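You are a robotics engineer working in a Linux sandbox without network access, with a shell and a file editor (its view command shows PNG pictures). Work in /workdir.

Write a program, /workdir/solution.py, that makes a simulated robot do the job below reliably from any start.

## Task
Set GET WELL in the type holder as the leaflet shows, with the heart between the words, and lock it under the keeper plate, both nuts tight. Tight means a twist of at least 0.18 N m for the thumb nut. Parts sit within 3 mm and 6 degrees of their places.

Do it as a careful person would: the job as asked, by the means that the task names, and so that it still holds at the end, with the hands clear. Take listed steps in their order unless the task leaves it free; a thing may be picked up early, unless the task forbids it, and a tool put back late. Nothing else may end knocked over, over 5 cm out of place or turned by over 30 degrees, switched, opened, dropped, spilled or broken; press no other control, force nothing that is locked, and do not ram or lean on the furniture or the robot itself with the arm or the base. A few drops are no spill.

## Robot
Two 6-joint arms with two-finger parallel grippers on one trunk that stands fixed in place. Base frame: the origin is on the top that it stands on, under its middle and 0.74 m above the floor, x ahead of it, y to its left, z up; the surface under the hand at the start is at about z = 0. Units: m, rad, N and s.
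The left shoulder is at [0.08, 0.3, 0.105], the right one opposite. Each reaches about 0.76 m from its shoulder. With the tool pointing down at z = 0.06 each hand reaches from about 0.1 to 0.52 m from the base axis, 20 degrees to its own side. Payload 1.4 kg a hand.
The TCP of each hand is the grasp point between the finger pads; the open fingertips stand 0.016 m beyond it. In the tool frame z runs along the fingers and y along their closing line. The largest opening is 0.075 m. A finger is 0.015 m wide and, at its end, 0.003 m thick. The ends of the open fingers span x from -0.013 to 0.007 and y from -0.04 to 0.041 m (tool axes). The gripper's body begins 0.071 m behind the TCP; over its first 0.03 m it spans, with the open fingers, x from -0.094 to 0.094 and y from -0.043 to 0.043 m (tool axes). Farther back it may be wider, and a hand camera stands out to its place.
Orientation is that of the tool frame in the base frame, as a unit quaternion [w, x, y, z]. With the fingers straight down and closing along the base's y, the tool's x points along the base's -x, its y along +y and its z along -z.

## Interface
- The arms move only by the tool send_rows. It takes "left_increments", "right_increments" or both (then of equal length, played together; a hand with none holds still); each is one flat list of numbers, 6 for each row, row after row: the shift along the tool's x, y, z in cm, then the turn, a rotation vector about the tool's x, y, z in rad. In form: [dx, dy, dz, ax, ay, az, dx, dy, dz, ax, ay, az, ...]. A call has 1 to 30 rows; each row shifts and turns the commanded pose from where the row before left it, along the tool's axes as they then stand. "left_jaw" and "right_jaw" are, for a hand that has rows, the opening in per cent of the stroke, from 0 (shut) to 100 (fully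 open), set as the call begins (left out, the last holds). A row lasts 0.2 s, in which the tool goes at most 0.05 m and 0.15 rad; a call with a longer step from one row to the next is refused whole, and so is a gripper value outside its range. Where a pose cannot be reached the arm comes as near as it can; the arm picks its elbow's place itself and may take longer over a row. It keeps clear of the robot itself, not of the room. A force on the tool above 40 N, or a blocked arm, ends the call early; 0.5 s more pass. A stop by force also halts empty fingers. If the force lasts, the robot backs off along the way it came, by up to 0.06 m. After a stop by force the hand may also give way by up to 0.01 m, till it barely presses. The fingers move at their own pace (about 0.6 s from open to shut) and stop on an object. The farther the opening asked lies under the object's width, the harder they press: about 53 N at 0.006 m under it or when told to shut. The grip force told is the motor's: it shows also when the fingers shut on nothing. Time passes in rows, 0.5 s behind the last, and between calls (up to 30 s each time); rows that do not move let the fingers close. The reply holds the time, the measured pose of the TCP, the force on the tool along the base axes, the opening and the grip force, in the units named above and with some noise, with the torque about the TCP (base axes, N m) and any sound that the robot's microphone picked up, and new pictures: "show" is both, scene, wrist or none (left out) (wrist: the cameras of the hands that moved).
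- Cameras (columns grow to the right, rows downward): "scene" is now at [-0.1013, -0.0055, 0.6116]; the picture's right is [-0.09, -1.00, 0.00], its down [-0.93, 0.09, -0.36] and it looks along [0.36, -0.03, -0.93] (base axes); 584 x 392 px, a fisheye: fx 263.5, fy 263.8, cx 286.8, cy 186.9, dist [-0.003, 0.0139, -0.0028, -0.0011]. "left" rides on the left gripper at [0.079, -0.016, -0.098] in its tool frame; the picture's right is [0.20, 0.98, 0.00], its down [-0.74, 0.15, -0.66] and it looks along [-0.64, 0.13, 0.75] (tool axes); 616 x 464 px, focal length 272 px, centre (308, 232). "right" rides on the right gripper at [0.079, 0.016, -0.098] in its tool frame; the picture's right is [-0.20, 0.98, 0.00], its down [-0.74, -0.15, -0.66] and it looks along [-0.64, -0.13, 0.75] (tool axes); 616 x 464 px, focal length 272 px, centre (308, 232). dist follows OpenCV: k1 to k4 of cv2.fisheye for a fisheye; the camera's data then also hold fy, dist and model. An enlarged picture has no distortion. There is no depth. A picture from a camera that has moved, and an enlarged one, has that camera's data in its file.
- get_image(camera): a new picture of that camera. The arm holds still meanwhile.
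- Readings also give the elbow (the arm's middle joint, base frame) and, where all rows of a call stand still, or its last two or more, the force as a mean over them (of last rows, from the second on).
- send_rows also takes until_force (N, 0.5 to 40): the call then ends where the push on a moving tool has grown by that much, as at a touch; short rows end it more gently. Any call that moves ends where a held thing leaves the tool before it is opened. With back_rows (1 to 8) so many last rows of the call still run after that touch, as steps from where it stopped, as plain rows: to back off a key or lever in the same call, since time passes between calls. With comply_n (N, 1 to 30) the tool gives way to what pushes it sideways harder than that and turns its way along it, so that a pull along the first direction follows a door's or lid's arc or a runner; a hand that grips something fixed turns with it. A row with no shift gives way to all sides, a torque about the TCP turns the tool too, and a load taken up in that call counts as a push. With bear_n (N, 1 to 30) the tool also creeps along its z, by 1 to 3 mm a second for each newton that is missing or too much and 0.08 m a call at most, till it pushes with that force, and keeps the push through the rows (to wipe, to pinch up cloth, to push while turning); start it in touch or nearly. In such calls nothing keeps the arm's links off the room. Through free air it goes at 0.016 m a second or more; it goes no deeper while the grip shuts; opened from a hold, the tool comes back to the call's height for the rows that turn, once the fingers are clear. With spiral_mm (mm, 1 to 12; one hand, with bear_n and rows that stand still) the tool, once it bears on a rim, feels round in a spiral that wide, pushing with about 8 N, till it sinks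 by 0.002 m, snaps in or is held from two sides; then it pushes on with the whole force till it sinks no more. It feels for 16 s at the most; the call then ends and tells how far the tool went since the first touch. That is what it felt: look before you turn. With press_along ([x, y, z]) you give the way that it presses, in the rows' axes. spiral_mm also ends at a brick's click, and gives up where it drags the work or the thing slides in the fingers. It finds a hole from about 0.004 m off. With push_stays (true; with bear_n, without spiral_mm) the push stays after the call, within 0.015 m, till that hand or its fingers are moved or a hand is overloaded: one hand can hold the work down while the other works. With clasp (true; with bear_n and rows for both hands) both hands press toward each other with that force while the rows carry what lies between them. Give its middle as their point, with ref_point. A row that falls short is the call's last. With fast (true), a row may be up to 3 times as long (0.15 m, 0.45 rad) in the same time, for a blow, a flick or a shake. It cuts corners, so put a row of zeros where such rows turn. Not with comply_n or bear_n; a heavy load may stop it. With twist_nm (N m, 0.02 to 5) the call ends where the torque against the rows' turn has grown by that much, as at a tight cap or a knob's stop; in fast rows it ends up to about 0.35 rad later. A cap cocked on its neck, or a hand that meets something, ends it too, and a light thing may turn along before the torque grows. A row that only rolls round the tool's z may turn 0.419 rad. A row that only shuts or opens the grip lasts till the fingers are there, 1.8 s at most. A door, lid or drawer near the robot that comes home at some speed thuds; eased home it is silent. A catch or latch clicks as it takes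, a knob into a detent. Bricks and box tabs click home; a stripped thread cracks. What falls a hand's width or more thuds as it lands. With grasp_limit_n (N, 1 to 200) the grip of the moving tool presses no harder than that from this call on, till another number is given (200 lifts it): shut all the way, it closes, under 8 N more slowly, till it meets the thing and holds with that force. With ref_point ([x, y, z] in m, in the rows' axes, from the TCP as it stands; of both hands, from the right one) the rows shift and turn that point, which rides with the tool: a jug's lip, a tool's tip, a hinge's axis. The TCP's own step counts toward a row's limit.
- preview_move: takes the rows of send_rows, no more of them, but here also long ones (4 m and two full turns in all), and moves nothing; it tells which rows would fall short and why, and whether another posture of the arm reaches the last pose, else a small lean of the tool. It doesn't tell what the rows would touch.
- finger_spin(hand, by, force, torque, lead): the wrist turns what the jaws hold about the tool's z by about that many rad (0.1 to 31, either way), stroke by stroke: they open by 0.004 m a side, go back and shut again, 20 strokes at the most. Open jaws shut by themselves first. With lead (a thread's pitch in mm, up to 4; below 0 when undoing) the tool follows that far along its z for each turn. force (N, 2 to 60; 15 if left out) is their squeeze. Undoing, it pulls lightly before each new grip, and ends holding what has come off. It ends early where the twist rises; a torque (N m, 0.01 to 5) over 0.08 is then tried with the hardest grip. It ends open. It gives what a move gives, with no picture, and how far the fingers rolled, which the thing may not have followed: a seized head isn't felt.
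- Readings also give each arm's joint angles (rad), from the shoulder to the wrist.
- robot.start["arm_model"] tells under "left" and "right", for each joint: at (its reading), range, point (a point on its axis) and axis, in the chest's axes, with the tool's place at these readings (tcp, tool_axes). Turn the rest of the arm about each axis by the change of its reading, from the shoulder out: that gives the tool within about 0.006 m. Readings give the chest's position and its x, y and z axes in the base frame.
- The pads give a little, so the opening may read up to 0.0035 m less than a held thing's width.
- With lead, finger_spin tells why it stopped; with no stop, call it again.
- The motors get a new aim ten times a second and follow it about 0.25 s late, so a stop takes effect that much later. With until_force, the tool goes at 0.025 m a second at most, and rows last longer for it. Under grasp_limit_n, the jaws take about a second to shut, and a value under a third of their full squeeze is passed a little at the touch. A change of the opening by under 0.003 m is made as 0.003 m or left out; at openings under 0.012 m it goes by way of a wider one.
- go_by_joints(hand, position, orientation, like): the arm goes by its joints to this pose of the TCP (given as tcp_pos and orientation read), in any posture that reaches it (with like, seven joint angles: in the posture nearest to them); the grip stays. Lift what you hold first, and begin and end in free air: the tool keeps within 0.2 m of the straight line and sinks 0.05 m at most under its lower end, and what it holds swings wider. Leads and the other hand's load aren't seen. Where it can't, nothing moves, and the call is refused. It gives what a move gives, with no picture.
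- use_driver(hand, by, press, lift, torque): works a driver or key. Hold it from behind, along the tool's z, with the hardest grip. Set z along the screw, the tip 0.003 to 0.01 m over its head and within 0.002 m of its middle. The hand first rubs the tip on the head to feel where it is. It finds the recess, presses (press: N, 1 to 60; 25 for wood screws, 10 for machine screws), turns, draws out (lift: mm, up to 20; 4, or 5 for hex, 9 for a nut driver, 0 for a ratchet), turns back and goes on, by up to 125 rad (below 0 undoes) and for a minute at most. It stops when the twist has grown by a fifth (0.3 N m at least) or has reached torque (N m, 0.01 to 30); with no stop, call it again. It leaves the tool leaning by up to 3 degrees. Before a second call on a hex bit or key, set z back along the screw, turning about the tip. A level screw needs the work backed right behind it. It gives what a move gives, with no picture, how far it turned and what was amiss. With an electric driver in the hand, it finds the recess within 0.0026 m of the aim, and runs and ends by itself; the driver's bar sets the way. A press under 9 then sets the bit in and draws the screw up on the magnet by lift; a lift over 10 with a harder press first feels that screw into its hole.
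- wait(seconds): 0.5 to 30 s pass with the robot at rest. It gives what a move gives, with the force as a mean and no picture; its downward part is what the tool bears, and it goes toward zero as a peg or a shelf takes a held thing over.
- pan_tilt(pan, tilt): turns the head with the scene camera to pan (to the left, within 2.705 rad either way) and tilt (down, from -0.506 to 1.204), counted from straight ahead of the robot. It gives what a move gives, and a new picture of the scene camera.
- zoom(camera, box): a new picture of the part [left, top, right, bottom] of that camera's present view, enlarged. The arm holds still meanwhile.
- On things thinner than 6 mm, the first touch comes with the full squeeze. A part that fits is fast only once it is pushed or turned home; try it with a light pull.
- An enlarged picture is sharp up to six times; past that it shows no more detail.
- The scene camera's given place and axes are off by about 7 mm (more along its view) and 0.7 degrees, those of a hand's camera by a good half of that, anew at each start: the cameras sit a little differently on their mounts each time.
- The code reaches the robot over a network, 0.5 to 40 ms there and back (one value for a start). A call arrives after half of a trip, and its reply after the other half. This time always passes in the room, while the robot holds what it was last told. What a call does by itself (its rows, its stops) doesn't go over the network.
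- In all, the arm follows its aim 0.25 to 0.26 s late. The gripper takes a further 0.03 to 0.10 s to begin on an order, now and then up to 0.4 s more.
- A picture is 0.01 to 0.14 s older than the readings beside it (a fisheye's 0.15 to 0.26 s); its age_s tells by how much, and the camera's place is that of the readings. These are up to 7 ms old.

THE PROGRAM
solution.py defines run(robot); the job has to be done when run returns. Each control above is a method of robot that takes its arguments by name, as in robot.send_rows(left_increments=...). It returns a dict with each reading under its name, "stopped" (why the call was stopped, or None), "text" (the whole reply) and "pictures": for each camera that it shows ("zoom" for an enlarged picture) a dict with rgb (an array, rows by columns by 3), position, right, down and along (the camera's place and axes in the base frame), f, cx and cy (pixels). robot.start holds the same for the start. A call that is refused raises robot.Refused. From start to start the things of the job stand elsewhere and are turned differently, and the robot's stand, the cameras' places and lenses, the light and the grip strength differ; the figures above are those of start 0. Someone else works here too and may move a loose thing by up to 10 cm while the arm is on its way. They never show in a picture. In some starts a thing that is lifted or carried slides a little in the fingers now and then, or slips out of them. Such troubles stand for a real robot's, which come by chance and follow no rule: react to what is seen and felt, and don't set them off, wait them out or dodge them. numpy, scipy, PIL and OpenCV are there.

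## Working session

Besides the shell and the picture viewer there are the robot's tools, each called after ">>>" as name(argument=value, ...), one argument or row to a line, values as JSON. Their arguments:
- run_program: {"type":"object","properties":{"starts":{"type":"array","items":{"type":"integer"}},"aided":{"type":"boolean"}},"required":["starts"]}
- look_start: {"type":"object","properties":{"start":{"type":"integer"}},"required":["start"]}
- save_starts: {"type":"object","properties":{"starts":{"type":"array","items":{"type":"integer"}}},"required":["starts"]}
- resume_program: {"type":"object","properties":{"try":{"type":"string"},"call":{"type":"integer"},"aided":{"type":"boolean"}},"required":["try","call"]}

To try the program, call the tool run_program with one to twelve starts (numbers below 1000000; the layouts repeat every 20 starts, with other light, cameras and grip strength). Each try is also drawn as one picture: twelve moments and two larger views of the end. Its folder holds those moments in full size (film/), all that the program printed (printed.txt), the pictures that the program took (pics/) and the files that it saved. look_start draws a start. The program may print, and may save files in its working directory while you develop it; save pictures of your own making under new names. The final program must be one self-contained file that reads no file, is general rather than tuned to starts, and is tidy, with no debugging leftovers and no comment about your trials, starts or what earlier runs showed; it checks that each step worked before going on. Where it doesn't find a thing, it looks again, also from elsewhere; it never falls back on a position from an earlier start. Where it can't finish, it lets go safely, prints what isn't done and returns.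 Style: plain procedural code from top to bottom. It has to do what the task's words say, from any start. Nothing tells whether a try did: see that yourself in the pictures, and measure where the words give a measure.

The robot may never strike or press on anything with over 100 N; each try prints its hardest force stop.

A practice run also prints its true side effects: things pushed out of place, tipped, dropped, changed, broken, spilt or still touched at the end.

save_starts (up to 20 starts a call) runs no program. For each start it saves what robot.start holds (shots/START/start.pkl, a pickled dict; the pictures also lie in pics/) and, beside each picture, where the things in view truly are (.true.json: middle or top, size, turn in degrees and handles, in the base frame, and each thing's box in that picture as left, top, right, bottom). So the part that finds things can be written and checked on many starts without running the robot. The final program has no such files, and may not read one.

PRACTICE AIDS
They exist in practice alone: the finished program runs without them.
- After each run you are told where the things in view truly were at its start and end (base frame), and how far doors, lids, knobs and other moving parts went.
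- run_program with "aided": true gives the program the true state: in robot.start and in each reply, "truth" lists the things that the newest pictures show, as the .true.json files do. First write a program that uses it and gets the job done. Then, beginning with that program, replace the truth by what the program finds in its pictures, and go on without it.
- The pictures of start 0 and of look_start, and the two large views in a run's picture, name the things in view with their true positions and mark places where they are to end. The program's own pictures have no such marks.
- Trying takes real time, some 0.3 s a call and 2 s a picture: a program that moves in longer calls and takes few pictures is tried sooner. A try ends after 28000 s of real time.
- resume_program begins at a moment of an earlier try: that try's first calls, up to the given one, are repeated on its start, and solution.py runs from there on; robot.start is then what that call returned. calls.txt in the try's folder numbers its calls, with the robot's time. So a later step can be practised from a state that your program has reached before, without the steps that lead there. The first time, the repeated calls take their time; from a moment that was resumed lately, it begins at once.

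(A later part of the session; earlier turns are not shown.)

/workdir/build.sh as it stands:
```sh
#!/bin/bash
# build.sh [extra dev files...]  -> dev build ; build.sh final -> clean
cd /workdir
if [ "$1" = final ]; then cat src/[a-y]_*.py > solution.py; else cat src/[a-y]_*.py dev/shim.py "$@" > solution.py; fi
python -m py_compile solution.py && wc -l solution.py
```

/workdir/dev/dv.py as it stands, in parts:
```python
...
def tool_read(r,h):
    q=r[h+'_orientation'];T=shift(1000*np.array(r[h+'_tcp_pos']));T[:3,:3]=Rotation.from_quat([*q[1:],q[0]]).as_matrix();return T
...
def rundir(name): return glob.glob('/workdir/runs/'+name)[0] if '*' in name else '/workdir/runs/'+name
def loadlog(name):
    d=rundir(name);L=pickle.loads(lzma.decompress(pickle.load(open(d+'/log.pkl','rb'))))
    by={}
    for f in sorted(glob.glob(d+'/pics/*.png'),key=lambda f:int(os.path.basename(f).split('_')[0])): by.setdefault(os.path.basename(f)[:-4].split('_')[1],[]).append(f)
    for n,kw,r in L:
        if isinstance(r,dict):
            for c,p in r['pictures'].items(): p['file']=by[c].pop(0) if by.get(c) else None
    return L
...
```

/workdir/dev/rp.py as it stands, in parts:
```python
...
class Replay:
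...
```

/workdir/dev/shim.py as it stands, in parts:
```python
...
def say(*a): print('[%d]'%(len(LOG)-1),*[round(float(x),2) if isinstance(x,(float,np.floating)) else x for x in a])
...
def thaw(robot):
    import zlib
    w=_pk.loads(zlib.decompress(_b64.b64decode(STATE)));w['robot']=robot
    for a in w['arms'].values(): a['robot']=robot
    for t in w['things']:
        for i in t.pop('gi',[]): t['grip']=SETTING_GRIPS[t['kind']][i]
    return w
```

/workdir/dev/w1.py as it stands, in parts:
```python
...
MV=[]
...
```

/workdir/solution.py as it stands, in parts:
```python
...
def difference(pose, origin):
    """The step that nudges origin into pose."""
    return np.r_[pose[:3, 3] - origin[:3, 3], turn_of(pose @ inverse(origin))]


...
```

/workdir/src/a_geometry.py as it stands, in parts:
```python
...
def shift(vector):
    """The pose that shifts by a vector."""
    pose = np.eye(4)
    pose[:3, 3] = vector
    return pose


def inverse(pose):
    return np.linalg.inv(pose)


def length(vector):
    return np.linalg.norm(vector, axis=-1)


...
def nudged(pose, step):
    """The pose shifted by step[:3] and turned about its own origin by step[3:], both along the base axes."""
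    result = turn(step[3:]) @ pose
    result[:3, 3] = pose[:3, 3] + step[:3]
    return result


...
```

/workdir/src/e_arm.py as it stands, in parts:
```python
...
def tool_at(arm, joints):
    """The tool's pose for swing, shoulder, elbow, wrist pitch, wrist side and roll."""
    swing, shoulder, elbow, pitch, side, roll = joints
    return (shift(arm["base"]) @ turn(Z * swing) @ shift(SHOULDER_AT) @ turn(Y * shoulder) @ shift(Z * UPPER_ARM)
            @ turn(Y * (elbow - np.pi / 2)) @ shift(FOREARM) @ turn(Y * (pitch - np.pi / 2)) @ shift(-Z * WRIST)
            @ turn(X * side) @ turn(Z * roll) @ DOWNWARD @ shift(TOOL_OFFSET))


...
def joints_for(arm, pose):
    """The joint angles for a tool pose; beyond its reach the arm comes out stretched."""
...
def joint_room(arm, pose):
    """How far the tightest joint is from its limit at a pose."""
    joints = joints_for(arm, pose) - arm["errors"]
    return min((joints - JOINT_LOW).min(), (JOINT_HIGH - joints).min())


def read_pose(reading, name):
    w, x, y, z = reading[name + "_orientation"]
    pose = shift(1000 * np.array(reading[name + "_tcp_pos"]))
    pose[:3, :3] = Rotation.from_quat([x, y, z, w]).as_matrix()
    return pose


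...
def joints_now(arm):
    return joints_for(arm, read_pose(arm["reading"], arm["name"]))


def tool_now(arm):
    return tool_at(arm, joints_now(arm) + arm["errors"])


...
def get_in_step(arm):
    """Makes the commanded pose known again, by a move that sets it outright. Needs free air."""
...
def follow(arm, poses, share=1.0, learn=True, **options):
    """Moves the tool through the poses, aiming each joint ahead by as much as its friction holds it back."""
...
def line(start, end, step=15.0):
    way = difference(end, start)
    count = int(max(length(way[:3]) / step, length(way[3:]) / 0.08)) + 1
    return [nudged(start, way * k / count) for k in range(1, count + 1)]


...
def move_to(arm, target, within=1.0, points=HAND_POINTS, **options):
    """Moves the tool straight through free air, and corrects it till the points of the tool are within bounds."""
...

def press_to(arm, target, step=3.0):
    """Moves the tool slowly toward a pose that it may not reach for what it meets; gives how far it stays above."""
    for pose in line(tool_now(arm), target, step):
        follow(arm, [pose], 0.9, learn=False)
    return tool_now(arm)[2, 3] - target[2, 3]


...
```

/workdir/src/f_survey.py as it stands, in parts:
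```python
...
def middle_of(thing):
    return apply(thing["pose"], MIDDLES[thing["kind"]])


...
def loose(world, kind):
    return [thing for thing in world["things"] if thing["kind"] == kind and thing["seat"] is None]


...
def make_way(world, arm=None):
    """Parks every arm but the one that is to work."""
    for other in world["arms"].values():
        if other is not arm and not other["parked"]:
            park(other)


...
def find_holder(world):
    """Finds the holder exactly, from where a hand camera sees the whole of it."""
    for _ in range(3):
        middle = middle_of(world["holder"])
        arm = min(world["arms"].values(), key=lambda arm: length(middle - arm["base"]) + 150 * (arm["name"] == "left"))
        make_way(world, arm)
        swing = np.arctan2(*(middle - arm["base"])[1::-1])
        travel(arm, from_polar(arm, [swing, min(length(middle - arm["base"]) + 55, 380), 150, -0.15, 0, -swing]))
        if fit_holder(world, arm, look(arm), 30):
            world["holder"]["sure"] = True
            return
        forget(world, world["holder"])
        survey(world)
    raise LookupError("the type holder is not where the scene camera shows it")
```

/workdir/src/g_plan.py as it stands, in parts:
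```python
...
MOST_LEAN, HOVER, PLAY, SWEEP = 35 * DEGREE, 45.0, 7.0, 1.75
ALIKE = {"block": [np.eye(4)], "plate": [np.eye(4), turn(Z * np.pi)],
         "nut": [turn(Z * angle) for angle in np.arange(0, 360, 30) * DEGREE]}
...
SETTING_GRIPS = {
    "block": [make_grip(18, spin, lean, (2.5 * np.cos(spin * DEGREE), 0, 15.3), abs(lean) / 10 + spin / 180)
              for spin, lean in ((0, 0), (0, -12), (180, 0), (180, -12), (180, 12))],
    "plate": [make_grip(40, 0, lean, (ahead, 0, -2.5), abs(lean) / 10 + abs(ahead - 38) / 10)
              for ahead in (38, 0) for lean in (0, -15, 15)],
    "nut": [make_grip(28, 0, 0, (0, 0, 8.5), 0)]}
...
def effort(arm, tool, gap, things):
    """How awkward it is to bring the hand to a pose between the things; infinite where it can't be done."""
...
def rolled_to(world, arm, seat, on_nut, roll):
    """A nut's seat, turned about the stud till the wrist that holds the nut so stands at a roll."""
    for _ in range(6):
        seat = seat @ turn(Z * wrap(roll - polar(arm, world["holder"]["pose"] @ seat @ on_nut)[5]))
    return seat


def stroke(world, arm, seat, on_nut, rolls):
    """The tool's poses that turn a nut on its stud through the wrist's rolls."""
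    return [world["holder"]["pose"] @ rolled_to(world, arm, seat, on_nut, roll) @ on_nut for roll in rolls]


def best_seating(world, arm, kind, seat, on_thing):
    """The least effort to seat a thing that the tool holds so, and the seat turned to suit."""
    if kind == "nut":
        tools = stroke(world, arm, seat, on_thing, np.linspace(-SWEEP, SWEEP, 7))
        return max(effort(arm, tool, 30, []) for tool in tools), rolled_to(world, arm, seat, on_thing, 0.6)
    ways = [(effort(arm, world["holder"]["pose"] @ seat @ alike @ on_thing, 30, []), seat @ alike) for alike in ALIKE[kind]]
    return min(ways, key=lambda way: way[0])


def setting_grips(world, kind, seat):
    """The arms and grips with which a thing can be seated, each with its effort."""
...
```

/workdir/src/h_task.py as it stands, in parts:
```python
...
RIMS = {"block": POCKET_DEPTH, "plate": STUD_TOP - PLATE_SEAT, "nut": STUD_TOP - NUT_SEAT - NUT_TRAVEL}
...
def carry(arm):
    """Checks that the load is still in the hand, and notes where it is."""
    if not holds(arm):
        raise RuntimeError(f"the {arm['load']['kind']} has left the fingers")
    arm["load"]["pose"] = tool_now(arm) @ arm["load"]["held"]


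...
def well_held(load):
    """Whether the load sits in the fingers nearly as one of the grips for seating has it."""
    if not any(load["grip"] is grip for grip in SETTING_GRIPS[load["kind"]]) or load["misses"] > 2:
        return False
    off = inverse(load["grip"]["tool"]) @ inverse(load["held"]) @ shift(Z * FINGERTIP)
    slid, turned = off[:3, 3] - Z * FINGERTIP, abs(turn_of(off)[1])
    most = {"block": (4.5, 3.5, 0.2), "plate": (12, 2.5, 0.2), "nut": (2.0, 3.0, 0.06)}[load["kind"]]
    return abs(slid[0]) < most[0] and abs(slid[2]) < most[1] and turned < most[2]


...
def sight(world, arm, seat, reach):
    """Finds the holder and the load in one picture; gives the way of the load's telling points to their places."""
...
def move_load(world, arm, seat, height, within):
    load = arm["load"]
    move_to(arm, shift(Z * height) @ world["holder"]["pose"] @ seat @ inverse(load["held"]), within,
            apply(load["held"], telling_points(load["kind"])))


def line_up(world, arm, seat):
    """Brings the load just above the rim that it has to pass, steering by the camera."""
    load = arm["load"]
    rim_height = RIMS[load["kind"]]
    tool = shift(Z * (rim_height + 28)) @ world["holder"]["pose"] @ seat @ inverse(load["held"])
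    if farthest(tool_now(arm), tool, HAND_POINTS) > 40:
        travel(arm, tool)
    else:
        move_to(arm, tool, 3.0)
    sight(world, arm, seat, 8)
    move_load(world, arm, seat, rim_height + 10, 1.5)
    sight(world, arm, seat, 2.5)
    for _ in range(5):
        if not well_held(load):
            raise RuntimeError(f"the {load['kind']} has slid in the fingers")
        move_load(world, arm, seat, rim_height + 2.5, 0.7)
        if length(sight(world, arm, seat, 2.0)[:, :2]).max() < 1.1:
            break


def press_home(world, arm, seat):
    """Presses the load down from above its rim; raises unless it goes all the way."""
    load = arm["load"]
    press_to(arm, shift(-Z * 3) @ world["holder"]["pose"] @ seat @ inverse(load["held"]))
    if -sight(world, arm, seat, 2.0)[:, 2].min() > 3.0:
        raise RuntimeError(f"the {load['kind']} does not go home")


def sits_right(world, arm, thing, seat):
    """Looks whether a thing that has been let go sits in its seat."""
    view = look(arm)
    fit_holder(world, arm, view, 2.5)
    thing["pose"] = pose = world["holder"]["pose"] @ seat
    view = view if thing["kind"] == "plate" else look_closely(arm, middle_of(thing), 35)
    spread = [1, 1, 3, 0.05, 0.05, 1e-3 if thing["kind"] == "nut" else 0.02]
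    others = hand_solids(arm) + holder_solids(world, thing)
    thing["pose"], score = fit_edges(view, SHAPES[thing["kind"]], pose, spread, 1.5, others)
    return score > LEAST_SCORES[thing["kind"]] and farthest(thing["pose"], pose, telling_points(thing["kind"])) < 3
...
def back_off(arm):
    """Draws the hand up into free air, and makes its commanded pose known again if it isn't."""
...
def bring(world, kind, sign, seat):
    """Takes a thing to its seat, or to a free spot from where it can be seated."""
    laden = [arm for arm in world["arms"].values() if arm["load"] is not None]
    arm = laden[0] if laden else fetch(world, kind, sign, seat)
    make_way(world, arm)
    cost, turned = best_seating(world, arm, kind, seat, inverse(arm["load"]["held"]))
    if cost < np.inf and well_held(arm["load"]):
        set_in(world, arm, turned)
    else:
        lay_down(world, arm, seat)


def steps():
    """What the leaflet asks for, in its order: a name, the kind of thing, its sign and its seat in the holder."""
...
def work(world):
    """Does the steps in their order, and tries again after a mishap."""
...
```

```bash
cd /workdir && cat > dev/x3.py <<'EOF'
def experiment(robot):
    world=thaw(robot);arm=world['arms']['right'];load=min(loose(world,'nut'),key=lambda t:length(middle_of(t)-tool_now(arm)[:3,3]));arm['in_step']=True;arm['load']=load
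    back_off(arm);load['misses']=0
    work(world);make_way(world);say('moves',MV)
EOF
./build.sh dev/w1.py dev/st_010_start3_801.py dev/x3.py
```

```text
1771 solution.py
```

>>> resume_program(
  try="010_start3",
  call=801,
)

```text
start 3: the program ran to its end; ended at 839 s after 84 calls; force stops 0; side effects: type nut2 is still touched; picture: runs/014_start3/film.png
truly, at the start (base frame, m): type holder middle [0.305, -0.13, 0.026], turned -90.0 degrees; letter g block middle [0.457, 0.071, 0.019], turned -130.0 degrees; letter e block middle [0.162, -0.464, 0.013], turned -8.0 degrees; letter t block middle [0.423, 0.211, 0.019], turned -117.0 degrees; letter w block middle [0.473, -0.32, 0.019], turned -117.0 degrees; letter e block middle [0.363, 0.093, 0.019], turned -1.0 degrees; letter l block middle [0.471, -0.393, 0.019], turned 176.0 degrees; letter l block middle [0.242, 0.057, 0.019], turned -67.0 degrees; keeper plate middle [0.425, -0.13, 0.018], turned -90.0 degrees; thumb nut middle [0.395, 0.14, 0.015], turned -90.0 degrees; thumb nut middle [0.395, -0.4, 0.015], turned -90.0 degrees; letter c block middle [0.32, -0.33, 0.019], turned -83.0 degrees; gingham middle [0.298, 0.414, 0.024], its own corners [[0.328, 0.511, 0.003], [0.226, 0.451, 0.001], [0.268, 0.474, 0.027], [0.417, 0.331, 0.001]], 22% lying open; plate rest middle [0.425, -0.13, 0.011], turned -90.0 degrees; project board middle [0.475, -0.13, 0.003], turned -90.0 degrees; letter f block middle [0.32, 0.07, 0.019], turned -90.0 degrees
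truly, at the end (base frame, m): type holder middle [0.305, -0.13, 0.026], turned -90.0 degrees; letter g block middle [0.305, -0.062, 0.029], turned -90.0 degrees; letter e block middle [0.305, -0.081, 0.029], turned -90.0 degrees; letter t block middle [0.305, -0.1, 0.029], turned -90.0 degrees; letter l block middle [0.305, -0.199, 0.029], turned -90.0 degrees; letter l block middle [0.305, -0.179, 0.029], turned -90.0 degrees; keeper plate middle [0.305, -0.13, 0.031], turned -90.0 degrees; thumb nut middle [0.305, -0.025, 0.11], turned -64.0 degrees; letter f block middle [0.32, 0.07, 0.019], turned -90.0 degrees; plate rest middle [0.425, -0.13, 0.011], turned -90.0 degrees; gingham middle [0.298, 0.414, 0.024], its own corners [[0.328, 0.511, 0.003], [0.226, 0.451, 0.001], [0.268, 0.474, 0.027], [0.417, 0.331, 0.001]], 22% lying open; project board middle [0.475, -0.13, 0.003], turned -90.0 degrees; leaflet middle [0.656, -0.13, 0.139], turned -90.0 degrees
```

```bash
cd /workdir; grep -v '^$' runs/014_start3/printed.txt | cut -c1-200 | tail -90
```

```text
[2]  spot (278.8 -349.1 6.2 yaw -150.0 tilt 1.1)
[9]   pressed 3 [ 0.5  0.3  0.8 -0.2 -0.1  0. ] [-0.2, 0.0, 4.6]
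[11]  laid 10
[12] grip nut:None (279.3 -348.8 6.0 yaw -150.0 tilt 0.0) right w 28 set lean 0 previews 1
[15]  found True nut:None (279.1 -349.5 5.8 yaw -150.0 tilt 0.2) m 1.99 0.00 n0.79
[24]  picked 9 gap 26.6 held off [-0.2  0.2 -0.4] [-0.1 -0.2  0. ] n0.67 n0.74 n0.79 n0.79 n0.79 n0.79 n0.79 n0.79 n0.79 n0.75 n0.79 n0.79
[27]   sight [ -1.7   0.7 -33.5] max 1.8 held off [-0.1  0.3 -0.5] [ 0.  -0.1  0. ] (311.1 -128.7 23.0 yaw -89.9 tilt 0.1) h0.71 h0.85 n0.79 F [-1.0, -2.3, -0.6]
[31]   sight [ -1.    0.1 -15.2] max 1.0 held off [-0.1  0.2 -0.5] [-0.1 -0.1  0. ] (311.0 -128.9 23.4 yaw -89.8 tilt 0.1) h0.83 h0.86 n0.80 F [0.9, -0.2, 0.5]
[38]   sight [ 0.1 -0.1 -8.5] max 0.1 held off [-0.2  0.2 -0.4] [-0.1 -0.1  0. ] (310.8 -128.6 23.3 yaw -89.9 tilt 0.2) h0.83 h0.83 n0.81 F [0.6, 1.8, -0.2]
[42]   pressed 4 [-1.5 -0.8  7.7 -0.4  0.3  0.2] [0.4, 1.6, 8.0]
[44]   sight [-1.9  1.4 -5.5] max 2.4 held off [-0.1  0.3 -0.6] [-0.2  0.   0. ] (311.1 -128.8 23.2 yaw -89.8 tilt 0.2) h0.83 h0.83 n0.81 F [0.4, 1.6, 8.0]
Trying the left nut again, as the nut does not go home.
[45] recovered 
[48]   sight [ -0.8   0.6 -32.8] max 1.0 held off [-0.3  0.2 -0.3] [-0.2 -0.3  0. ] (310.7 -129.4 23.5 yaw -89.8 tilt 0.1) h0.71 h0.91 n0.79 F [1.6, 1.4, 0.3]
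[54]   sight [  1.2   0.2 -16. ] max 1.3 held off [-0.2  0.2 -0.4] [-0.1 -0.   0. ] (311.1 -128.9 23.5 yaw -89.8 tilt 0.1) h0.82 h0.86 n0.79 F [-0.1, 0.3, -0.5]
[59]    move_to off 5 1.8/0.7 elbow 1.34
[61]   sight [-0.6  1.5 -8.7] max 1.6 held off [-0.1  0.3 -0.6] [-0.1  0.1  0. ] (311.0 -128.8 23.4 yaw -89.8 tilt 0.2) h0.83 h0.85 n0.81 F [0.5, 0.6, 0.3]
[68]   sight [-0.8  0.6 -8.2] max 1.1 held off [-0.1  0.3 -0.6] [-0.1  0.2  0. ] (311.0 -128.8 23.3 yaw -89.8 tilt 0.2) h0.83 h0.83 n0.81 F [0.1, 1.3, -0.6]
[72]   pressed 4 [-0.6 -0.9  7.7 -0.1  0.  -0.2] [-0.1, 1.4, 8.7]
[74]   sight [-1.1  0.6 -5.6] max 1.3 held off [-0.1  0.2 -0.5] [-0.1  0.   0. ] (311.0 -128.8 23.3 yaw -89.8 tilt 0.2) h0.82 h0.84 n0.82 F [-0.1, 1.4, 8.7]
Trying the left nut again, as the nut does not go home.
[75] recovered 
[78]   sight [  0.1  -0.2 -34.4] max 0.3 held off [-0.2  0.2 -0.5] [-0.1 -0.   0. ] (310.6 -129.6 23.6 yaw -89.8 tilt 0.1) h0.71 h0.86 n0.80 F [0.0, 1.0, -0.1]
[83]   sight [  0.3   1.  -15.2] max 1.0 held off [-0.2  0.2 -0.4] [-0.2 -0.1  0. ] (311.1 -129.1 23.3 yaw -89.8 tilt 0.3) h0.81 h0.84 n0.83 F [-0.8, 0.6, -0.8]
Trying the left nut again, as the nut has slid in the fingers.
[84] recovered 
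Trying the left nut again, as no hand reaches the place for the nut.
[84] recovered 
Trying the left nut again, as no hand reaches the place for the nut.
[84] recovered 
Trying the left nut again, as no hand reaches the place for the nut.
[84] recovered 
Trying the left nut again, as no hand reaches the place for the nut.
[84] recovered 
Trying the left nut again, as no hand reaches the place for the nut.
[84] recovered 
Trying the left nut again, as no hand reaches the place for the nut.
[84] recovered 
Trying the left nut again, as no hand reaches the place for the nut.
[84] recovered 
Trying the left nut again, as no hand reaches the place for the nut.
[84] recovered 
Trying the left nut again, as no hand reaches the place for the nut.
[84] recovered 
Trying the left nut again, as no hand reaches the place for the nut.
[84] recovered 
Trying the left nut again, as no hand reaches the place for the nut.
[84] recovered 
Trying the left nut again, as no hand reaches the place for the nut.
Traceback (most recent call last):
  File "solution.py", line 1722, in run
    try: globals().get('experiment',_run)(Spy(robot))
         ~~~~~~~~~~~~~~~~~~~~~~~~~~~~~~~~^^^^^^^^^^^^
  File "solution.py", line 1771, in experiment
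    work(world);make_way(world);say('moves',MV)
    ~~~~^^^^^^^
  File "solution.py", line 1661, in work
    raise LookupError(f"{name} takes too many tries")
LookupError: the left nut takes too many tries
calls 85 cpu 5
```

```bash
cd /workdir/dev && cat > a26.py <<'EOF'
from rp import *
L=loadlog('014_start3')
for r in (range(36,43),range(66,73)):
    p0=None
    for i in r:
        if L[i][0]=='send_rows' or p0 is None:
            p=tool_read(L[i][2],'right');p0=p if p0 is None else p0
            print(i,difference(p,p0)[:3].round(1),L[i][2]['right_force'])
g={'REPLAY':1};exec(compile(open(rundir('014_start3')+'/solution.py').read(),'sol','exec'),g);W=[]
f=g['make_way'];g['make_way']=lambda w,*a:(W.append(w),f(w,*a))[1]
with contextlib.redirect_stdout(io.StringIO()):
    try: g['experiment'](g['Spy'](Replay(L,999)))
    except BaseException as e: pass
w=W[-1];seat=g['steps']()[-2][3];print(w['holder']['pose'],w['holder']['pose'][:3,:3].T@w['holder']['pose'][:3,:3])
for n,a in w['arms'].items():
    T=g['stroke'](w,a,seat,g['ON_NUT'],np.linspace(-1.75,1.75,7));print(n,a['errors'])
    for t in T: print(g['effort'](a,t,30,[]),g['joints_for'](a,t),g['joints_for'](a,g['hover_over'](t)))
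EOF
python a26.py
```

```text
36 [0. 0. 0.] [0.6, 1.8, -0.2]
39 [-0.2 -1.9 -2.7] [0.5, 1.3, 1.2]
40 [-1.5 -0.9 -3.2] [1.5, 2.2, 3.1]
41 [-0.3 -2.1 -3.5] [0.7, 0.4, 6.0]
42 [-1.6 -1.  -3.8] [0.4, 1.6, 8.0]
66 [0. 0. 0.] [0.1, 1.3, -0.6]
69 [-0.1 -0.2 -2.5] [0.1, 0.7, 0.4]
70 [ 0.1 -0.2 -3.3] [-0.6, 1.0, 5.5]
71 [ 0.  -0.1 -3.4] [1.5, 2.6, 7.0]
72 [ 0.  -0.1 -3.5] [-0.1, 1.4, 8.7]
[[   0.      1.      0.    311.07]
 [  -1.      0.     -0.   -129.07]
 [  -0.     -0.      1.     23.32]
 [   0.      0.      0.      1.  ]] [[ 1. -0. -0.]
 [-0.  1.  0.]
 [-0.  0.  1.]]
right [ 0.    0.    0.01 -0.03 -0.   -0.02]
1.4053790561108903 [ 0.71  0.37  1.63  1.15  0.   -1.75] [ 0.71  0.35  1.48  1.32  0.   -1.75]
1.747665986510848 [ 0.72  0.47  1.49  1.19  0.   -1.17] [ 0.72  0.46  1.33  1.36  0.   -1.17]
2.1190102707188867 [ 0.76  0.55  1.36  1.23  0.   -0.58] [ 0.76  0.55  1.19  1.41  0.   -0.58]
inf [0.83 0.58 1.31 1.25 0.   0.  ] [0.83 0.59 1.13 1.43 0.   0.  ]
2.1205329931347183 [0.89 0.55 1.36 1.23 0.   0.58] [0.89 0.55 1.19 1.41 0.   0.58]
1.7497363857336075 [0.94 0.47 1.49 1.19 0.   1.17] [0.94 0.46 1.33 1.36 0.   1.17]
1.4071357269736124 [0.95 0.37 1.63 1.15 0.   1.75] [0.95 0.35 1.48 1.32 0.   1.75]
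left [ 0.   -0.    0.02  0.06 -0.01 -0.01]
1.3152163533155472 [-1.02  0.52  1.41  1.21 -0.   -1.75] [-1.02  0.51  1.24  1.39 -0.   -1.75]
1.8691401023356093 [-1.01  0.63  1.24  1.28 -0.   -1.17] [-1.01  0.63  1.05  1.46 -0.   -1.17]
inf [-0.97  0.73  1.08  1.34 -0.   -0.58] [-0.97  0.75  0.85  1.54 -0.   -0.58]
inf [-0.91  0.77  1.01  1.37 -0.    0.  ] [-0.91  0.81  0.76  1.58 -0.   -0.  ]
inf [-0.85  0.73  1.08  1.34 -0.    0.58] [-0.85  0.75  0.85  1.54 -0.    0.58]
1.86616764281556 [-0.81  0.63  1.24  1.27 -0.    1.17] [-0.81  0.63  1.05  1.46 -0.    1.17]
1.3128274645835438 [-0.81  0.52  1.41  1.21 -0.    1.75] [-0.81  0.51  1.24  1.39 -0.    1.75]
```

```bash
cd /workdir/dev && cat > a27.py <<'EOF'
from rp import *
def trace(run,fn):
    L=loadlog(run);g={'REPLAY':1};exec(compile(open(rundir(run)+'/solution.py').read(),'sol','exec'),g);R=[]
    f=g['send']
    def send(arm,aims,rest=1,**k):
        b=g['joints_now'](arm);a0=g['joints_for'](arm,arm['command']);lag=arm['lag'].copy()
        f(arm,aims,rest,**k)
        R.append(dict(i=len(g['LOG'])-1,arm=arm['name'],before=b,aim0=a0,aims=np.array(aims),aim=g['joints_for'](arm,arm['command']),after=g['joints_now'](arm),lag=lag,rest=rest,load=arm['load'] and arm['load']['kind'],rep=np.array(arm['reading'][arm['name']+'_joint angles']),k=k))
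    g['send']=send
    with contextlib.redirect_stdout(io.StringIO()):
        try: g[fn](g['Spy'](Replay(L,99999)))
        except BaseException as e: pass
    return R
if __name__=='__main__':
    R=trace('014_start3','experiment');pickle.dump(R,open('/tmp/R014.pkl','wb'))
    I=lambda v:' '.join('%5.1f'%x for x in v*1e3)
    for r in R:
        if 28<=r['i']<=42 or 55<=r['i']<=72: print(r['i'],'daim',I(r['aim']-r['aim0']),'|dq',I(r['after']-r['before']),'|lag',I(r['aim']-r['after']))
    print(I(r['lag'][0]),I(r['lag'][1]))
EOF
python a27.py
```

```text
28 daim   2.4  11.7  78.1 -78.2 -11.9  -2.1 |dq   0.6  14.0  41.9 -49.7  -1.1  -2.0 |lag   1.6  19.8  11.2 -16.4  -9.5  -6.6
29 daim   0.0   2.5   3.8  -4.5  15.6  -0.0 |dq   0.5  -0.6   9.8  -9.5   2.0  -0.4 |lag   1.2  22.9   5.2 -11.4   4.1  -6.2
32 daim   2.3   3.4  15.8 -21.0 -15.5  -2.1 |dq   0.3   1.9  13.6 -21.5  -0.8   1.1 |lag   3.2  24.4   7.3 -10.9 -10.5  -9.4
33 daim   0.0   3.9   3.5   0.0  16.7  -2.9 |dq   0.2  10.9  -1.5   2.5   1.7  -4.4 |lag   3.0  17.5  12.3 -13.4   4.4  -7.9
34 daim   0.0 -40.1 -32.6  24.8   0.0  -1.7 |dq   0.1  -3.8 -12.2   7.8   0.9  -4.4 |lag   2.9 -18.8  -8.1   3.7   3.5  -5.2
35 daim   0.0  44.9  24.8  -0.0   0.0  16.4 |dq   3.2  10.2   0.3  -0.2  -0.5   2.5 |lag  -0.4  15.9  16.5   3.9   4.1   8.7
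36 daim  -8.5 -36.4   0.0   6.2 -18.2   1.6 |dq  -2.1  -2.0   1.6   5.6  -7.4   2.0 |lag  -6.8 -18.4  14.9   4.5  -6.8   8.3
39 daim  -0.0  -0.2  13.7 -29.9   0.0   0.0 |dq  -3.3   0.5  10.9  -5.4   0.8  -1.0 |lag  -3.5 -19.1  17.7 -19.9  -7.6   9.3
40 daim   9.5  -1.4  13.3 -14.1   0.0   0.0 |dq   5.2  -8.8  14.4 -13.5  -1.1   1.9 |lag   0.8 -11.7  16.7 -20.4  -6.5   7.4
41 daim  -9.1  31.5  13.1 -14.0   0.0  -0.0 |dq  -4.7   1.8  -1.2   1.5   0.2   0.4 |lag  -3.7  18.0  31.0 -35.9  -6.7   7.0
42 daim   9.2  -1.1  12.9 -13.9   0.0 -14.2 |dq   4.6  -0.1   1.4  -1.3   0.1  -0.3 |lag   0.9  17.0  42.5 -48.5  -6.8  -6.8
55 daim  -1.0  43.9  47.9 -42.7   0.0  19.5 |dq  -0.4   1.4  23.7 -23.4   2.2   4.8 |lag  -6.3  15.6  13.0 -14.2   9.6  10.7
56 daim  -1.3   4.2   2.2   0.0 -19.5   3.4 |dq  -0.5   4.0   0.7  -2.4  -1.7   3.4 |lag  -7.1  15.8  14.5 -11.8  -8.2  10.8
57 daim   0.0 -43.1  -0.0  19.9  -1.1 -18.1 |dq  -1.4  -3.5   6.4   1.1   0.5  -0.0 |lag  -5.6 -23.9   8.1   7.0  -9.8  -7.3
58 daim  -0.0  -2.2 -25.1 -24.6   0.0   0.0 |dq  -0.2  -6.6  -2.7  -6.8  -0.2  -1.2 |lag  -5.4 -19.5 -14.3 -10.7  -9.5  -6.1
59 daim   0.0  39.8  31.9  19.9   0.0  -3.0 |dq   0.9   2.3   7.3   4.8  -2.0   0.5 |lag  -6.4  18.1  10.2   4.3  -7.5  -9.6
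62 daim   0.0   5.8 -36.5   7.0  -3.9   0.7 |dq  -0.9   8.6 -16.8   8.2   0.0  -3.3 |lag  -5.4  15.3  -9.5   3.1 -11.5  -5.6
63 daim  -0.0   3.1  23.1   0.0  -1.4  18.8 |dq   0.1   1.2   5.5  -1.8  -5.4   1.2 |lag  -5.6  17.3   8.1   4.9  -7.5  12.0
64 daim   0.0   0.0  -0.0   0.0   0.0   0.0 |dq  -0.2  -0.3   0.9  -0.6  -0.0   0.2 |lag  -5.4  17.6   7.3   5.5  -7.5  11.8
65 daim   0.0 -40.2   0.0  -0.0  20.3   0.0 |dq  -0.7   0.8  -3.5   5.6   8.4   6.5 |lag  -4.7 -23.4  10.8  -0.2   4.5   5.3
66 daim   0.0   0.0   0.0 -15.1 -15.5   7.8 |dq   0.2  -3.5   4.7  -6.9  -2.8   1.2 |lag  -4.9 -19.9   6.1  -8.4  -8.2  11.9
69 daim   0.0  36.3  11.8 -12.3   0.0 -19.9 |dq   0.4   2.3   6.9  -7.0  -1.7  -1.9 |lag  -5.4  14.0  11.0 -13.8  -6.6  -6.0
70 daim   0.0   0.0   9.2 -11.4   0.0  -1.7 |dq  -0.4   0.8   2.0  -2.7  -0.0   0.4 |lag  -5.0  13.2  18.3 -22.4  -6.5  -8.1
71 daim   0.0  -0.0   9.0 -11.3   0.0  -1.7 |dq   0.1  -1.5   2.4  -2.9  -0.2  -4.3 |lag  -5.1  14.8  24.8 -30.7  -6.3  -5.5
72 daim   0.0   4.1   8.8 -11.2  -2.6   0.0 |dq   0.7  -1.4   2.5  -2.8  -2.2  -3.5 |lag  -5.7  20.3  31.2 -39.2  -6.7  -1.9
 -4.6 -22.8 -16.6 -14.3 -11.5  -6.5   0.2  17.3  11.8   6.7   5.3  10.7
```

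```bash
cd /workdir && cat > dev/ed.py <<'EOF'
def sub(f,a,b):
    s=open('/workdir/src/'+f).read();assert s.count(a)==1,(f,a,s.count(a));open('/workdir/src/'+f,'w').write(s.replace(a,b))
def redef(f,name,new):
    import re
    s=open('/workdir/src/'+f).read();a=s.index('def '+name+'(');m=re.search(r'\n\n\n(?=\S)|\n*\Z',s[a:]);
    open('/workdir/src/'+f,'w').write(s[:a]+new.strip('\n')+s[a+m.start():])
EOF
cd dev && python - <<'EOF'
from ed import *
redef('e_arm.py','press_to','''
def press_to(arm, target):
    """Moves the tool slowly toward a pose that it may not reach for what it meets; gives how far it stays above."""
    follow(arm, line(tool_now(arm), target, 2.0), 0.8, learn=False, rest=2)
    return tool_now(arm)[2, 3] - target[2, 3]


def jiggle(arm, target, radius, sway):
    """Circles round a pose, out to a radius and back, swaying about z by so much for each millimetre of it."""
    count = np.arange(1, 29)
    radii = radius * np.minimum(0.3 + count / 25, (28 - count) / 6)
    ways = np.c_[np.cos(count), np.sin(count), np.zeros((28, 3)), sway * np.sin(0.62 * count)]
    follow(arm, [nudged(target, step) for step in radii[:, None] * ways], 0.9, learn=False)
''')
redef('g_plan.py','best_seating','''
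def best_seating(world, arm, kind, seat, on_thing):
    """The least effort to seat a thing that the tool holds so, and the seat turned to suit."""
    seats = [seat @ alike for alike in ALIKE[kind]]
    if kind == "nut":
        seats = [rolled_to(world, arm, seat, on_thing, 1.3)]
        if min(joint_room(arm, tool) for tool in stroke(world, arm, seat, on_thing, np.linspace(-SWEEP, SWEEP, 7))) < 0.08:
            return np.inf, seat
    return min(((effort(arm, world["holder"]["pose"] @ way @ on_thing, 30, []), way) for way in seats), key=lambda way: way[0])
''')
sub('e_arm.py','''    joints = joints_for(arm, pose) - arm["errors"]
    return min((joints''','''    joints = joints_for(arm, pose) - arm["offsets"]
    return min((joints''')
redef('h_task.py','press_home','''
def press_home(world, arm, seat):
    """Presses the load down from above its rim, feeling round for its place where it is held up."""
    load = arm["load"]
    home = world["holder"]["pose"] @ seat @ inverse(load["held"])
    for height in (RIMS[load["kind"]] - 4.5, -3):
        for radius in (2.5, 3.5, None):
            held_up = press_to(arm, shift(Z * height) @ home)
            if held_up < 2.7 - min(height, 0):
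                break
            if radius is None:
                raise RuntimeError(f"the {load['kind']} is held up above its place")
            carry(arm)
            jiggle(arm, shift(Z * (height + held_up - 2.5)) @ home, radius, 0.006 * (load["kind"] == "plate"))
    if -sight(world, arm, seat, 2.0)[:, 2].min() > 3.5:
        raise RuntimeError(f"the {load['kind']} does not go home")
''')
sub('h_task.py','''    for _ in range(5):
        if not well_held(load):
            raise RuntimeError(f"the {load['kind']} has slid in the fingers")
        move_load(world, arm, seat, rim_height + 2.5, 0.7)
        if length(sight(world, arm, seat, 2.0)[:, :2]).max() < 1.1:
''','''    for _ in range(3):
        if not well_held(load):
            raise RuntimeError(f"the {load['kind']} has slid in the fingers")
        move_load(world, arm, seat, rim_height + 3, 1.0)
        if length(sight(world, arm, seat, 2.0)[:, :2]).max() < 1.3:
''')
sub('h_task.py','''    if not any(load["grip"] is grip for grip in SETTING_GRIPS[load["kind"]]) or load["misses"] > 2:''','''    if not any(load["grip"] is grip for grip in SETTING_GRIPS[load["kind"]]):''')
sub('h_task.py','''    if cost < np.inf and well_held(arm["load"]):''','''    if cost < np.inf and well_held(arm["load"]) and arm["load"]["misses"] < 3:''')
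EOF
cd .. && cat > dev/x4.py <<'EOF'
def experiment(robot):
    world=thaw(robot);arm=world['arms']['right'];load=min(loose(world,'nut'),key=lambda t:length(middle_of(t)-tool_now(arm)[:3,3]));arm['in_step']=True;arm['load']=load
    back_off(arm);load['misses']=0
    seat=best_seating(world,arm,'nut',steps()[-2][3],inverse(load['held']))[1]
    line_up(world,arm,seat)
    trial(world,arm,seat,[(0,0),(1,0),(0,1),(-1.5,0),(0,-1.5),(2,0),(0,2),(-2,-2),(2,-2),(0,3)])
def trial(world,arm,seat,offs):
    load=arm['load'];rim=RIMS[load['kind']];sg=globals()['sight'].__closure__[1].cell_contents
    def where(): return (-sg(world,arm,seat,2.0)).round(1)[:2].ravel() if load['kind']=='plate' else (-sg(world,arm,seat,2.0)).mean(0).round(1)
    for o in offs:
        home=lambda: nudged(world['holder']['pose']@seat@inverse(load['held']),np.r_[o[:2],0,0,0,(o[2]/104 if len(o)>2 else 0)])
        move_to(arm,shift(Z*(rim+10))@home(),1.5);move_to(arm,shift(Z*(rim+3))@home(),1.0);a=where()
        H=home();u=press_to(arm,shift(Z*(rim-4.5))@H);out=['off',o,'pre',a,'up %.1f'%u,where()]
        for radius in (2.5,3.5):
            if u<2.7: break
            jiggle(arm,shift(Z*(rim-4.5+u-2.5))@H,radius,0.006*(load['kind']=='plate'));u=press_to(arm,shift(Z*(rim-4.5))@H);out+=['| jig up %.1f'%u,where()]
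        say(*out)
        follow(arm,line(tool_now(arm),shift(Z*12)@tool_now(arm),3),learn=False)
EOF
sed -i "s/^watch('press_to'.*/watch('jiggle',lambda r,n,a,t,*x:say('  jiggled',x[0],dd(tool_now(a),t)))/" dev/w1.py
python - <<'EOF'
def watch():
    f=1;after=2
    def g(): return f,after
    return g
print(watch().__code__.co_freevars)
EOF
./build.sh dev/w1.py dev/st_010_start3_801.py dev/x4.py
```

```text
('after', 'f')
1802 solution.py
```

>>> resume_program(
  try="010_start3",
  call=801,
)

```text
start 3: the program ran to its end; ended at 997 s after 187 calls; force stops 0; side effects: type nut2 is still touched; picture: runs/015_start3/film.png
truly, at the start (base frame, m): type holder middle [0.305, -0.13, 0.026], turned -90.0 degrees; letter g block middle [0.457, 0.071, 0.019], turned -130.0 degrees; letter e block middle [0.162, -0.464, 0.013], turned -8.0 degrees; letter t block middle [0.423, 0.211, 0.019], turned -117.0 degrees; letter w block middle [0.473, -0.32, 0.019], turned -117.0 degrees; letter e block middle [0.363, 0.093, 0.019], turned -1.0 degrees; letter l block middle [0.471, -0.393, 0.019], turned 176.0 degrees; letter l block middle [0.242, 0.057, 0.019], turned -67.0 degrees; keeper plate middle [0.425, -0.13, 0.018], turned -90.0 degrees; thumb nut middle [0.395, 0.14, 0.015], turned -90.0 degrees; thumb nut middle [0.395, -0.4, 0.015], turned -90.0 degrees; letter c block middle [0.32, -0.33, 0.019], turned -83.0 degrees; gingham middle [0.298, 0.414, 0.024], its own corners [[0.328, 0.511, 0.003], [0.226, 0.451, 0.001], [0.268, 0.474, 0.027], [0.417, 0.331, 0.001]], 22% lying open; plate rest middle [0.425, -0.13, 0.011], turned -90.0 degrees; project board middle [0.475, -0.13, 0.003], turned -90.0 degrees; letter f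 block middle [0.32, 0.07, 0.019], turned -90.0 degrees
truly, at the end (base frame, m): type holder middle [0.305, -0.13, 0.026], turned -90.0 degrees; letter g block middle [0.305, -0.062, 0.029], turned -90.0 degrees; letter e block middle [0.305, -0.081, 0.029], turned -90.0 degrees; letter t block middle [0.305, -0.1, 0.029], turned -90.0 degrees; heart block middle [0.305, -0.12, 0.029], turned -90.0 degrees; letter l block middle [0.305, -0.199, 0.029], turned -90.0 degrees; letter l block middle [0.305, -0.179, 0.029], turned -90.0 degrees; keeper plate middle [0.305, -0.13, 0.031], turned -90.0 degrees; thumb nut middle [0.309, -0.021, 0.069], turned -21.0 degrees; letter f block middle [0.32, 0.07, 0.019], turned -90.0 degrees; plate rest middle [0.425, -0.13, 0.011], turned -90.0 degrees; project board middle [0.475, -0.13, 0.003], turned -90.0 degrees; gingham middle [0.298, 0.414, 0.024], its own corners [[0.328, 0.511, 0.003], [0.226, 0.451, 0.001], [0.268, 0.474, 0.027], [0.417, 0.331, 0.001]], 22% lying open; leaflet middle [0.656, -0.13, 0.139], turned -90.0 degrees
```

```bash
cd /workdir; grep -v '^$' runs/015_start3/printed.txt | grep -v jiggled | cut -c1-200 | tail -40
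```

```text
[5]   sight [ -0.6  -1.2 -30.1] max 1.5 held off [ 0.8  0.3 -0.3] [-0.1  0.4  0. ] (311.2 -128.8 23.2 yaw -89.8 tilt 0.1) h0.76 h0.88 n0.74 F [0.5, -0.2, -1.3]
[9]   sight [  0.3  -0.  -17.2] max 0.4 held off [ 0.8  0.3 -0.2] [-0.1  0.4  0. ] (311.1 -128.9 23.3 yaw -89.8 tilt 0.2) h0.85 h0.83 n0.80 F [-1.0, 0.1, 1.0]
[14]   sight [ 0.6 -0.1 -8.8] max 0.6 held off [ 0.8  0.3 -0.3] [0.1 0.5 0. ] (311.2 -128.8 23.2 yaw -89.8 tilt 0.3) h0.84 h0.84 n0.80 F [-0.3, -0.6, -1.2]
[29] off (0, 0) pre [0.7 0.5 8.8] up 2.9 [0.6 0.3 5. ] | jig up -0.6 [-0.5  0.4  0.2]
[46] off (1, 0) pre [ 2.1 -0.2  9.3] up 3.5 [ 2.5 -0.2  5.4] | jig up 3.7 [ 2.5 -0.1  5.5] | jig up 3.6 [ 1.4 -0.5  5.4]
[56] off (0, 1) pre [0.6 1.5 8.5] up 1.1 [0.2 0.7 2.7]
[70] off (-1.5, 0) pre [-1.7  1.   8.7] up 3.8 [-2.5 -0.6  5.5] | jig up 1.2 [-0.3  0.2  3.3]
[94] off (0, -1.5) pre [ 0.4 -0.9  8.8] up 3.1 [ 0.2 -1.5  5.5] | jig up 3.9 [ 0.6 -1.1  5.3] | jig up 4.0 [ 0.6 -1.   5.4]
[102]    move_to off 5 2.4/1.0 elbow 1.46
[115] off (2, 0) pre [ 0.9 -0.9  8.8] up 3.9 [2.2 1.  5.4] | jig up 4.2 [2.3 1.1 5.4] | jig up 4.1 [2.7 1.5 5.7]
[133] off (0, 2) pre [1.7 0.9 9.3] up 4.0 [1.7 1.6 5.3] | jig up 4.0 [0.8 2.1 5.6] | jig up 4.2 [0.8 2.5 5.6]
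[150] off (-2, -2) pre [-2.5 -1.1  7.9] up 3.7 [-2.5 -1.1  5.4] | jig up 4.0 [-2.2 -1.2  5.5] | jig up 4.0 [-1.1 -1.9  5.3]
[169] off (2, -2) pre [ 0.7 -0.9  9. ] up 3.8 [ 1.5 -1.2  5.5] | jig up 4.0 [ 2.4 -3.4  5.6] | jig up 3.9 [ 2.1 -2.8  5.7]
[186] off (0, 3) pre [0.6 3.  9. ] up 3.8 [0.3 2.6 5.7] | jig up 3.8 [-0.4  4.4  5.6] | jig up 4.0 [2.1 3.7 5.4]
calls 188 cpu 8
```

```bash
cd /workdir && grep -n -A12 "grip plate" runs/010_start3/printed.txt | cut -c1-150 | grep -v picked | head -14; cat > dev/x5.py <<'EOF'
def extra(arm):
    return [l for l in arm['reading']['text'].split('\n') if not l.startswith(('left_','right_','chest','head','time','right joints'))]
def experiment(robot):
    world=thaw(robot);arm=world['arms']['right'];load=min(loose(world,'nut'),key=lambda t:length(middle_of(t)-tool_now(arm)[:3,3]));arm['in_step']=True;arm['load']=load
    back_off(arm);load['misses']=0
    seat=best_seating(world,arm,'nut',steps()[-2][3],inverse(load['held']))[1]
    line_up(world,arm,seat)
    rim=RIMS['nut'];sg=globals()['sight'].__closure__[1].cell_contents
    def where(): return (-sg(world,arm,seat,2.0)).mean(0).round(1)
    # repeatability of a one-sided approach, in the air
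    H=world['holder']['pose']@seat@inverse(load['held']);err=arm['errors'].copy()
    top=joints_for(arm,shift(Z*(rim+7))@H)-err;low=joints_for(arm,shift(Z*(rim+2))@H)-err
    side=np.where(np.abs(low-top)>0.002,np.sign(low-top),1);half=(arm['lag'][1]-arm['lag'][0])/2;mid=arm['lag'].mean(0);say('side',side,(low-top)*1e3,half*1e3)
    corr=np.zeros(6)
    for k in range(14):
        on=mid+side*half+corr;back=top+on-side*(2*half+np.array([6,8,8,8,8,10])*1e-3)
        send(arm,[back,back,back,top+on,top+on,top+on,(top+low)/2+on,low+on],rest=2)
        e=joints_now(arm)-low;d=difference(tool_at(arm,joints_now(arm)+err),shift(Z*(rim+2))@H)[:3]
        say(k,'joint err',(e*1e3).round(1),'read',d.round(1),where() if k%2 else '')
        corr-=e*(0.8 if k<2 else 0.4 if k<5 else 0)
    for o,w in [((1.5,0),4),((0,-2),4),((-2,2),6),((2,2),8),((-1,-1),3)]:
        home=lambda: nudged(world['holder']['pose']@seat@inverse(load['held']),np.r_[o,0,0,0,0])
        move_to(arm,shift(Z*(rim+2))@home(),1.0);a=where();t0=arm['reading']['time']
        down=(read_pose(arm['reading'],'right')[:3,:3]*0+tool_now(arm)[:3,:3]).T@-Z
        arm['reading']=robot.send_rows(right_increments=[0]*12,bear_n=8,spiral_mm=w,press_along=down.tolist())
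        say('spiral',o,w,'pre',a,'post',where(),'t %.1f'%(arm['reading']['time']-t0),arm['reading']['right_force'],extra(arm))
        get_in_step(arm)
        follow(arm,line(tool_now(arm),shift(Z*14)@tool_now(arm),3),learn=False)
EOF
./build.sh dev/w1.py dev/st_010_start3_801.py dev/x5.py
```

```text
158:[699] grip plate:None (430.0 -131.0 15.0 yaw -88.9 tilt 0.0) right w 40 set lean 0 previews 1
159-[701]  found True plate:None (431.2 -128.3 15.1 yaw -89.9 tilt 0.1) m 0.00 0.00 p0.95
161-[718]   sight [ -1.6   0.1 -40.9  -1.6   0.  -42. ] max 1.6 held off [ 0.5  0.2 -0.6] [0.  0.1 0.2] (311.2 -128.8 23.3 yaw -89.9 tilt 0.1) h0.77 h
162-[720]   sight [ -0.1   0.6 -26.5  -0.1   0.4 -26.9] max 0.6 held off [ 0.5  0.3 -0.7] [0.3 0.2 0.2] (311.1 -128.8 23.5 yaw -89.8 tilt 0.1) h0.85 p
163-[724]   sight [  0.1  -0.8 -18.1   0.1  -0.3 -18.8] max 0.8 held off [ 0.6  0.3 -0.9] [0.2 0.2 0.2] (311.1 -128.8 23.5 yaw -89.8 tilt 0.2) h0.84 p
164-[732]   pressed 8 [ 0.3  0.5  1.7 -0.  -0.2  0. ] [-1.0, -0.8, 1.6]
165-[733]   sight [ 0.5  0.5  0.2  0.5 -0.1 -0.3] max 0.7 held off [ 0.6  0.2 -0.5] [0.5 0.1 0.2] (311.2 -128.8 23.3 yaw -89.8 tilt 0.1) h0.84 p0.78 F
166-[736]  sits True [-0.5 -0.3  0.  -0.1  0.1  0.3] h0.67 p0.94
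167-[737] grip nut:None (400.6 138.9 3.6 yaw -120.0 tilt 0.4) right w 28 relay lean 22 previews 1
168-[740]  found True nut:None (400.2 141.3 6.0 yaw -120.0 tilt 0.3) m 1.52 0.00 n0.86
170-[762]  spot (326.8 -413.1 6.2 yaw -150.0 tilt 1.2)
1812 solution.py
```

>>> resume_program(
  try="010_start3",
  call=801,
)

```text
start 3: the program ran to its end; ended at 924 s after 93 calls; force stops 0; side effects: type nut2 is still touched; picture: runs/016_start3/film.png
truly, at the start (base frame, m): type holder middle [0.305, -0.13, 0.026], turned -90.0 degrees; letter g block middle [0.457, 0.071, 0.019], turned -130.0 degrees; letter e block middle [0.162, -0.464, 0.013], turned -8.0 degrees; letter t block middle [0.423, 0.211, 0.019], turned -117.0 degrees; letter w block middle [0.473, -0.32, 0.019], turned -117.0 degrees; letter e block middle [0.363, 0.093, 0.019], turned -1.0 degrees; letter l block middle [0.471, -0.393, 0.019], turned 176.0 degrees; letter l block middle [0.242, 0.057, 0.019], turned -67.0 degrees; keeper plate middle [0.425, -0.13, 0.018], turned -90.0 degrees; thumb nut middle [0.395, 0.14, 0.015], turned -90.0 degrees; thumb nut middle [0.395, -0.4, 0.015], turned -90.0 degrees; letter c block middle [0.32, -0.33, 0.019], turned -83.0 degrees; gingham middle [0.298, 0.414, 0.024], its own corners [[0.328, 0.511, 0.003], [0.226, 0.451, 0.001], [0.268, 0.474, 0.027], [0.417, 0.331, 0.001]], 22% lying open; plate rest middle [0.425, -0.13, 0.011], turned -90.0 degrees; project board middle [0.475, -0.13, 0.003], turned -90.0 degrees; letter f block middle [0.32, 0.07, 0.019], turned -90.0 degrees
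truly, at the end (base frame, m): type holder middle [0.305, -0.13, 0.026], turned -90.0 degrees; letter g block middle [0.305, -0.062, 0.029], turned -90.0 degrees; letter e block middle [0.305, -0.081, 0.029], turned -90.0 degrees; letter t block middle [0.305, -0.101, 0.029], turned -90.0 degrees; heart block middle [0.305, -0.12, 0.029], turned -90.0 degrees; letter l block middle [0.305, -0.199, 0.029], turned -90.0 degrees; letter l block middle [0.305, -0.179, 0.029], turned -90.0 degrees; keeper plate middle [0.305, -0.13, 0.031], turned -90.0 degrees; thumb nut middle [0.306, -0.025, 0.063], turned -21.0 degrees; letter f block middle [0.32, 0.07, 0.019], turned -90.0 degrees; plate rest middle [0.425, -0.13, 0.011], turned -90.0 degrees; project board middle [0.475, -0.13, 0.003], turned -90.0 degrees; gingham middle [0.298, 0.414, 0.024], its own corners [[0.328, 0.511, 0.003], [0.226, 0.451, 0.001], [0.268, 0.474, 0.027], [0.417, 0.331, 0.001]], 22% lying open; leaflet middle [0.656, -0.13, 0.139], turned -90.0 degrees
```

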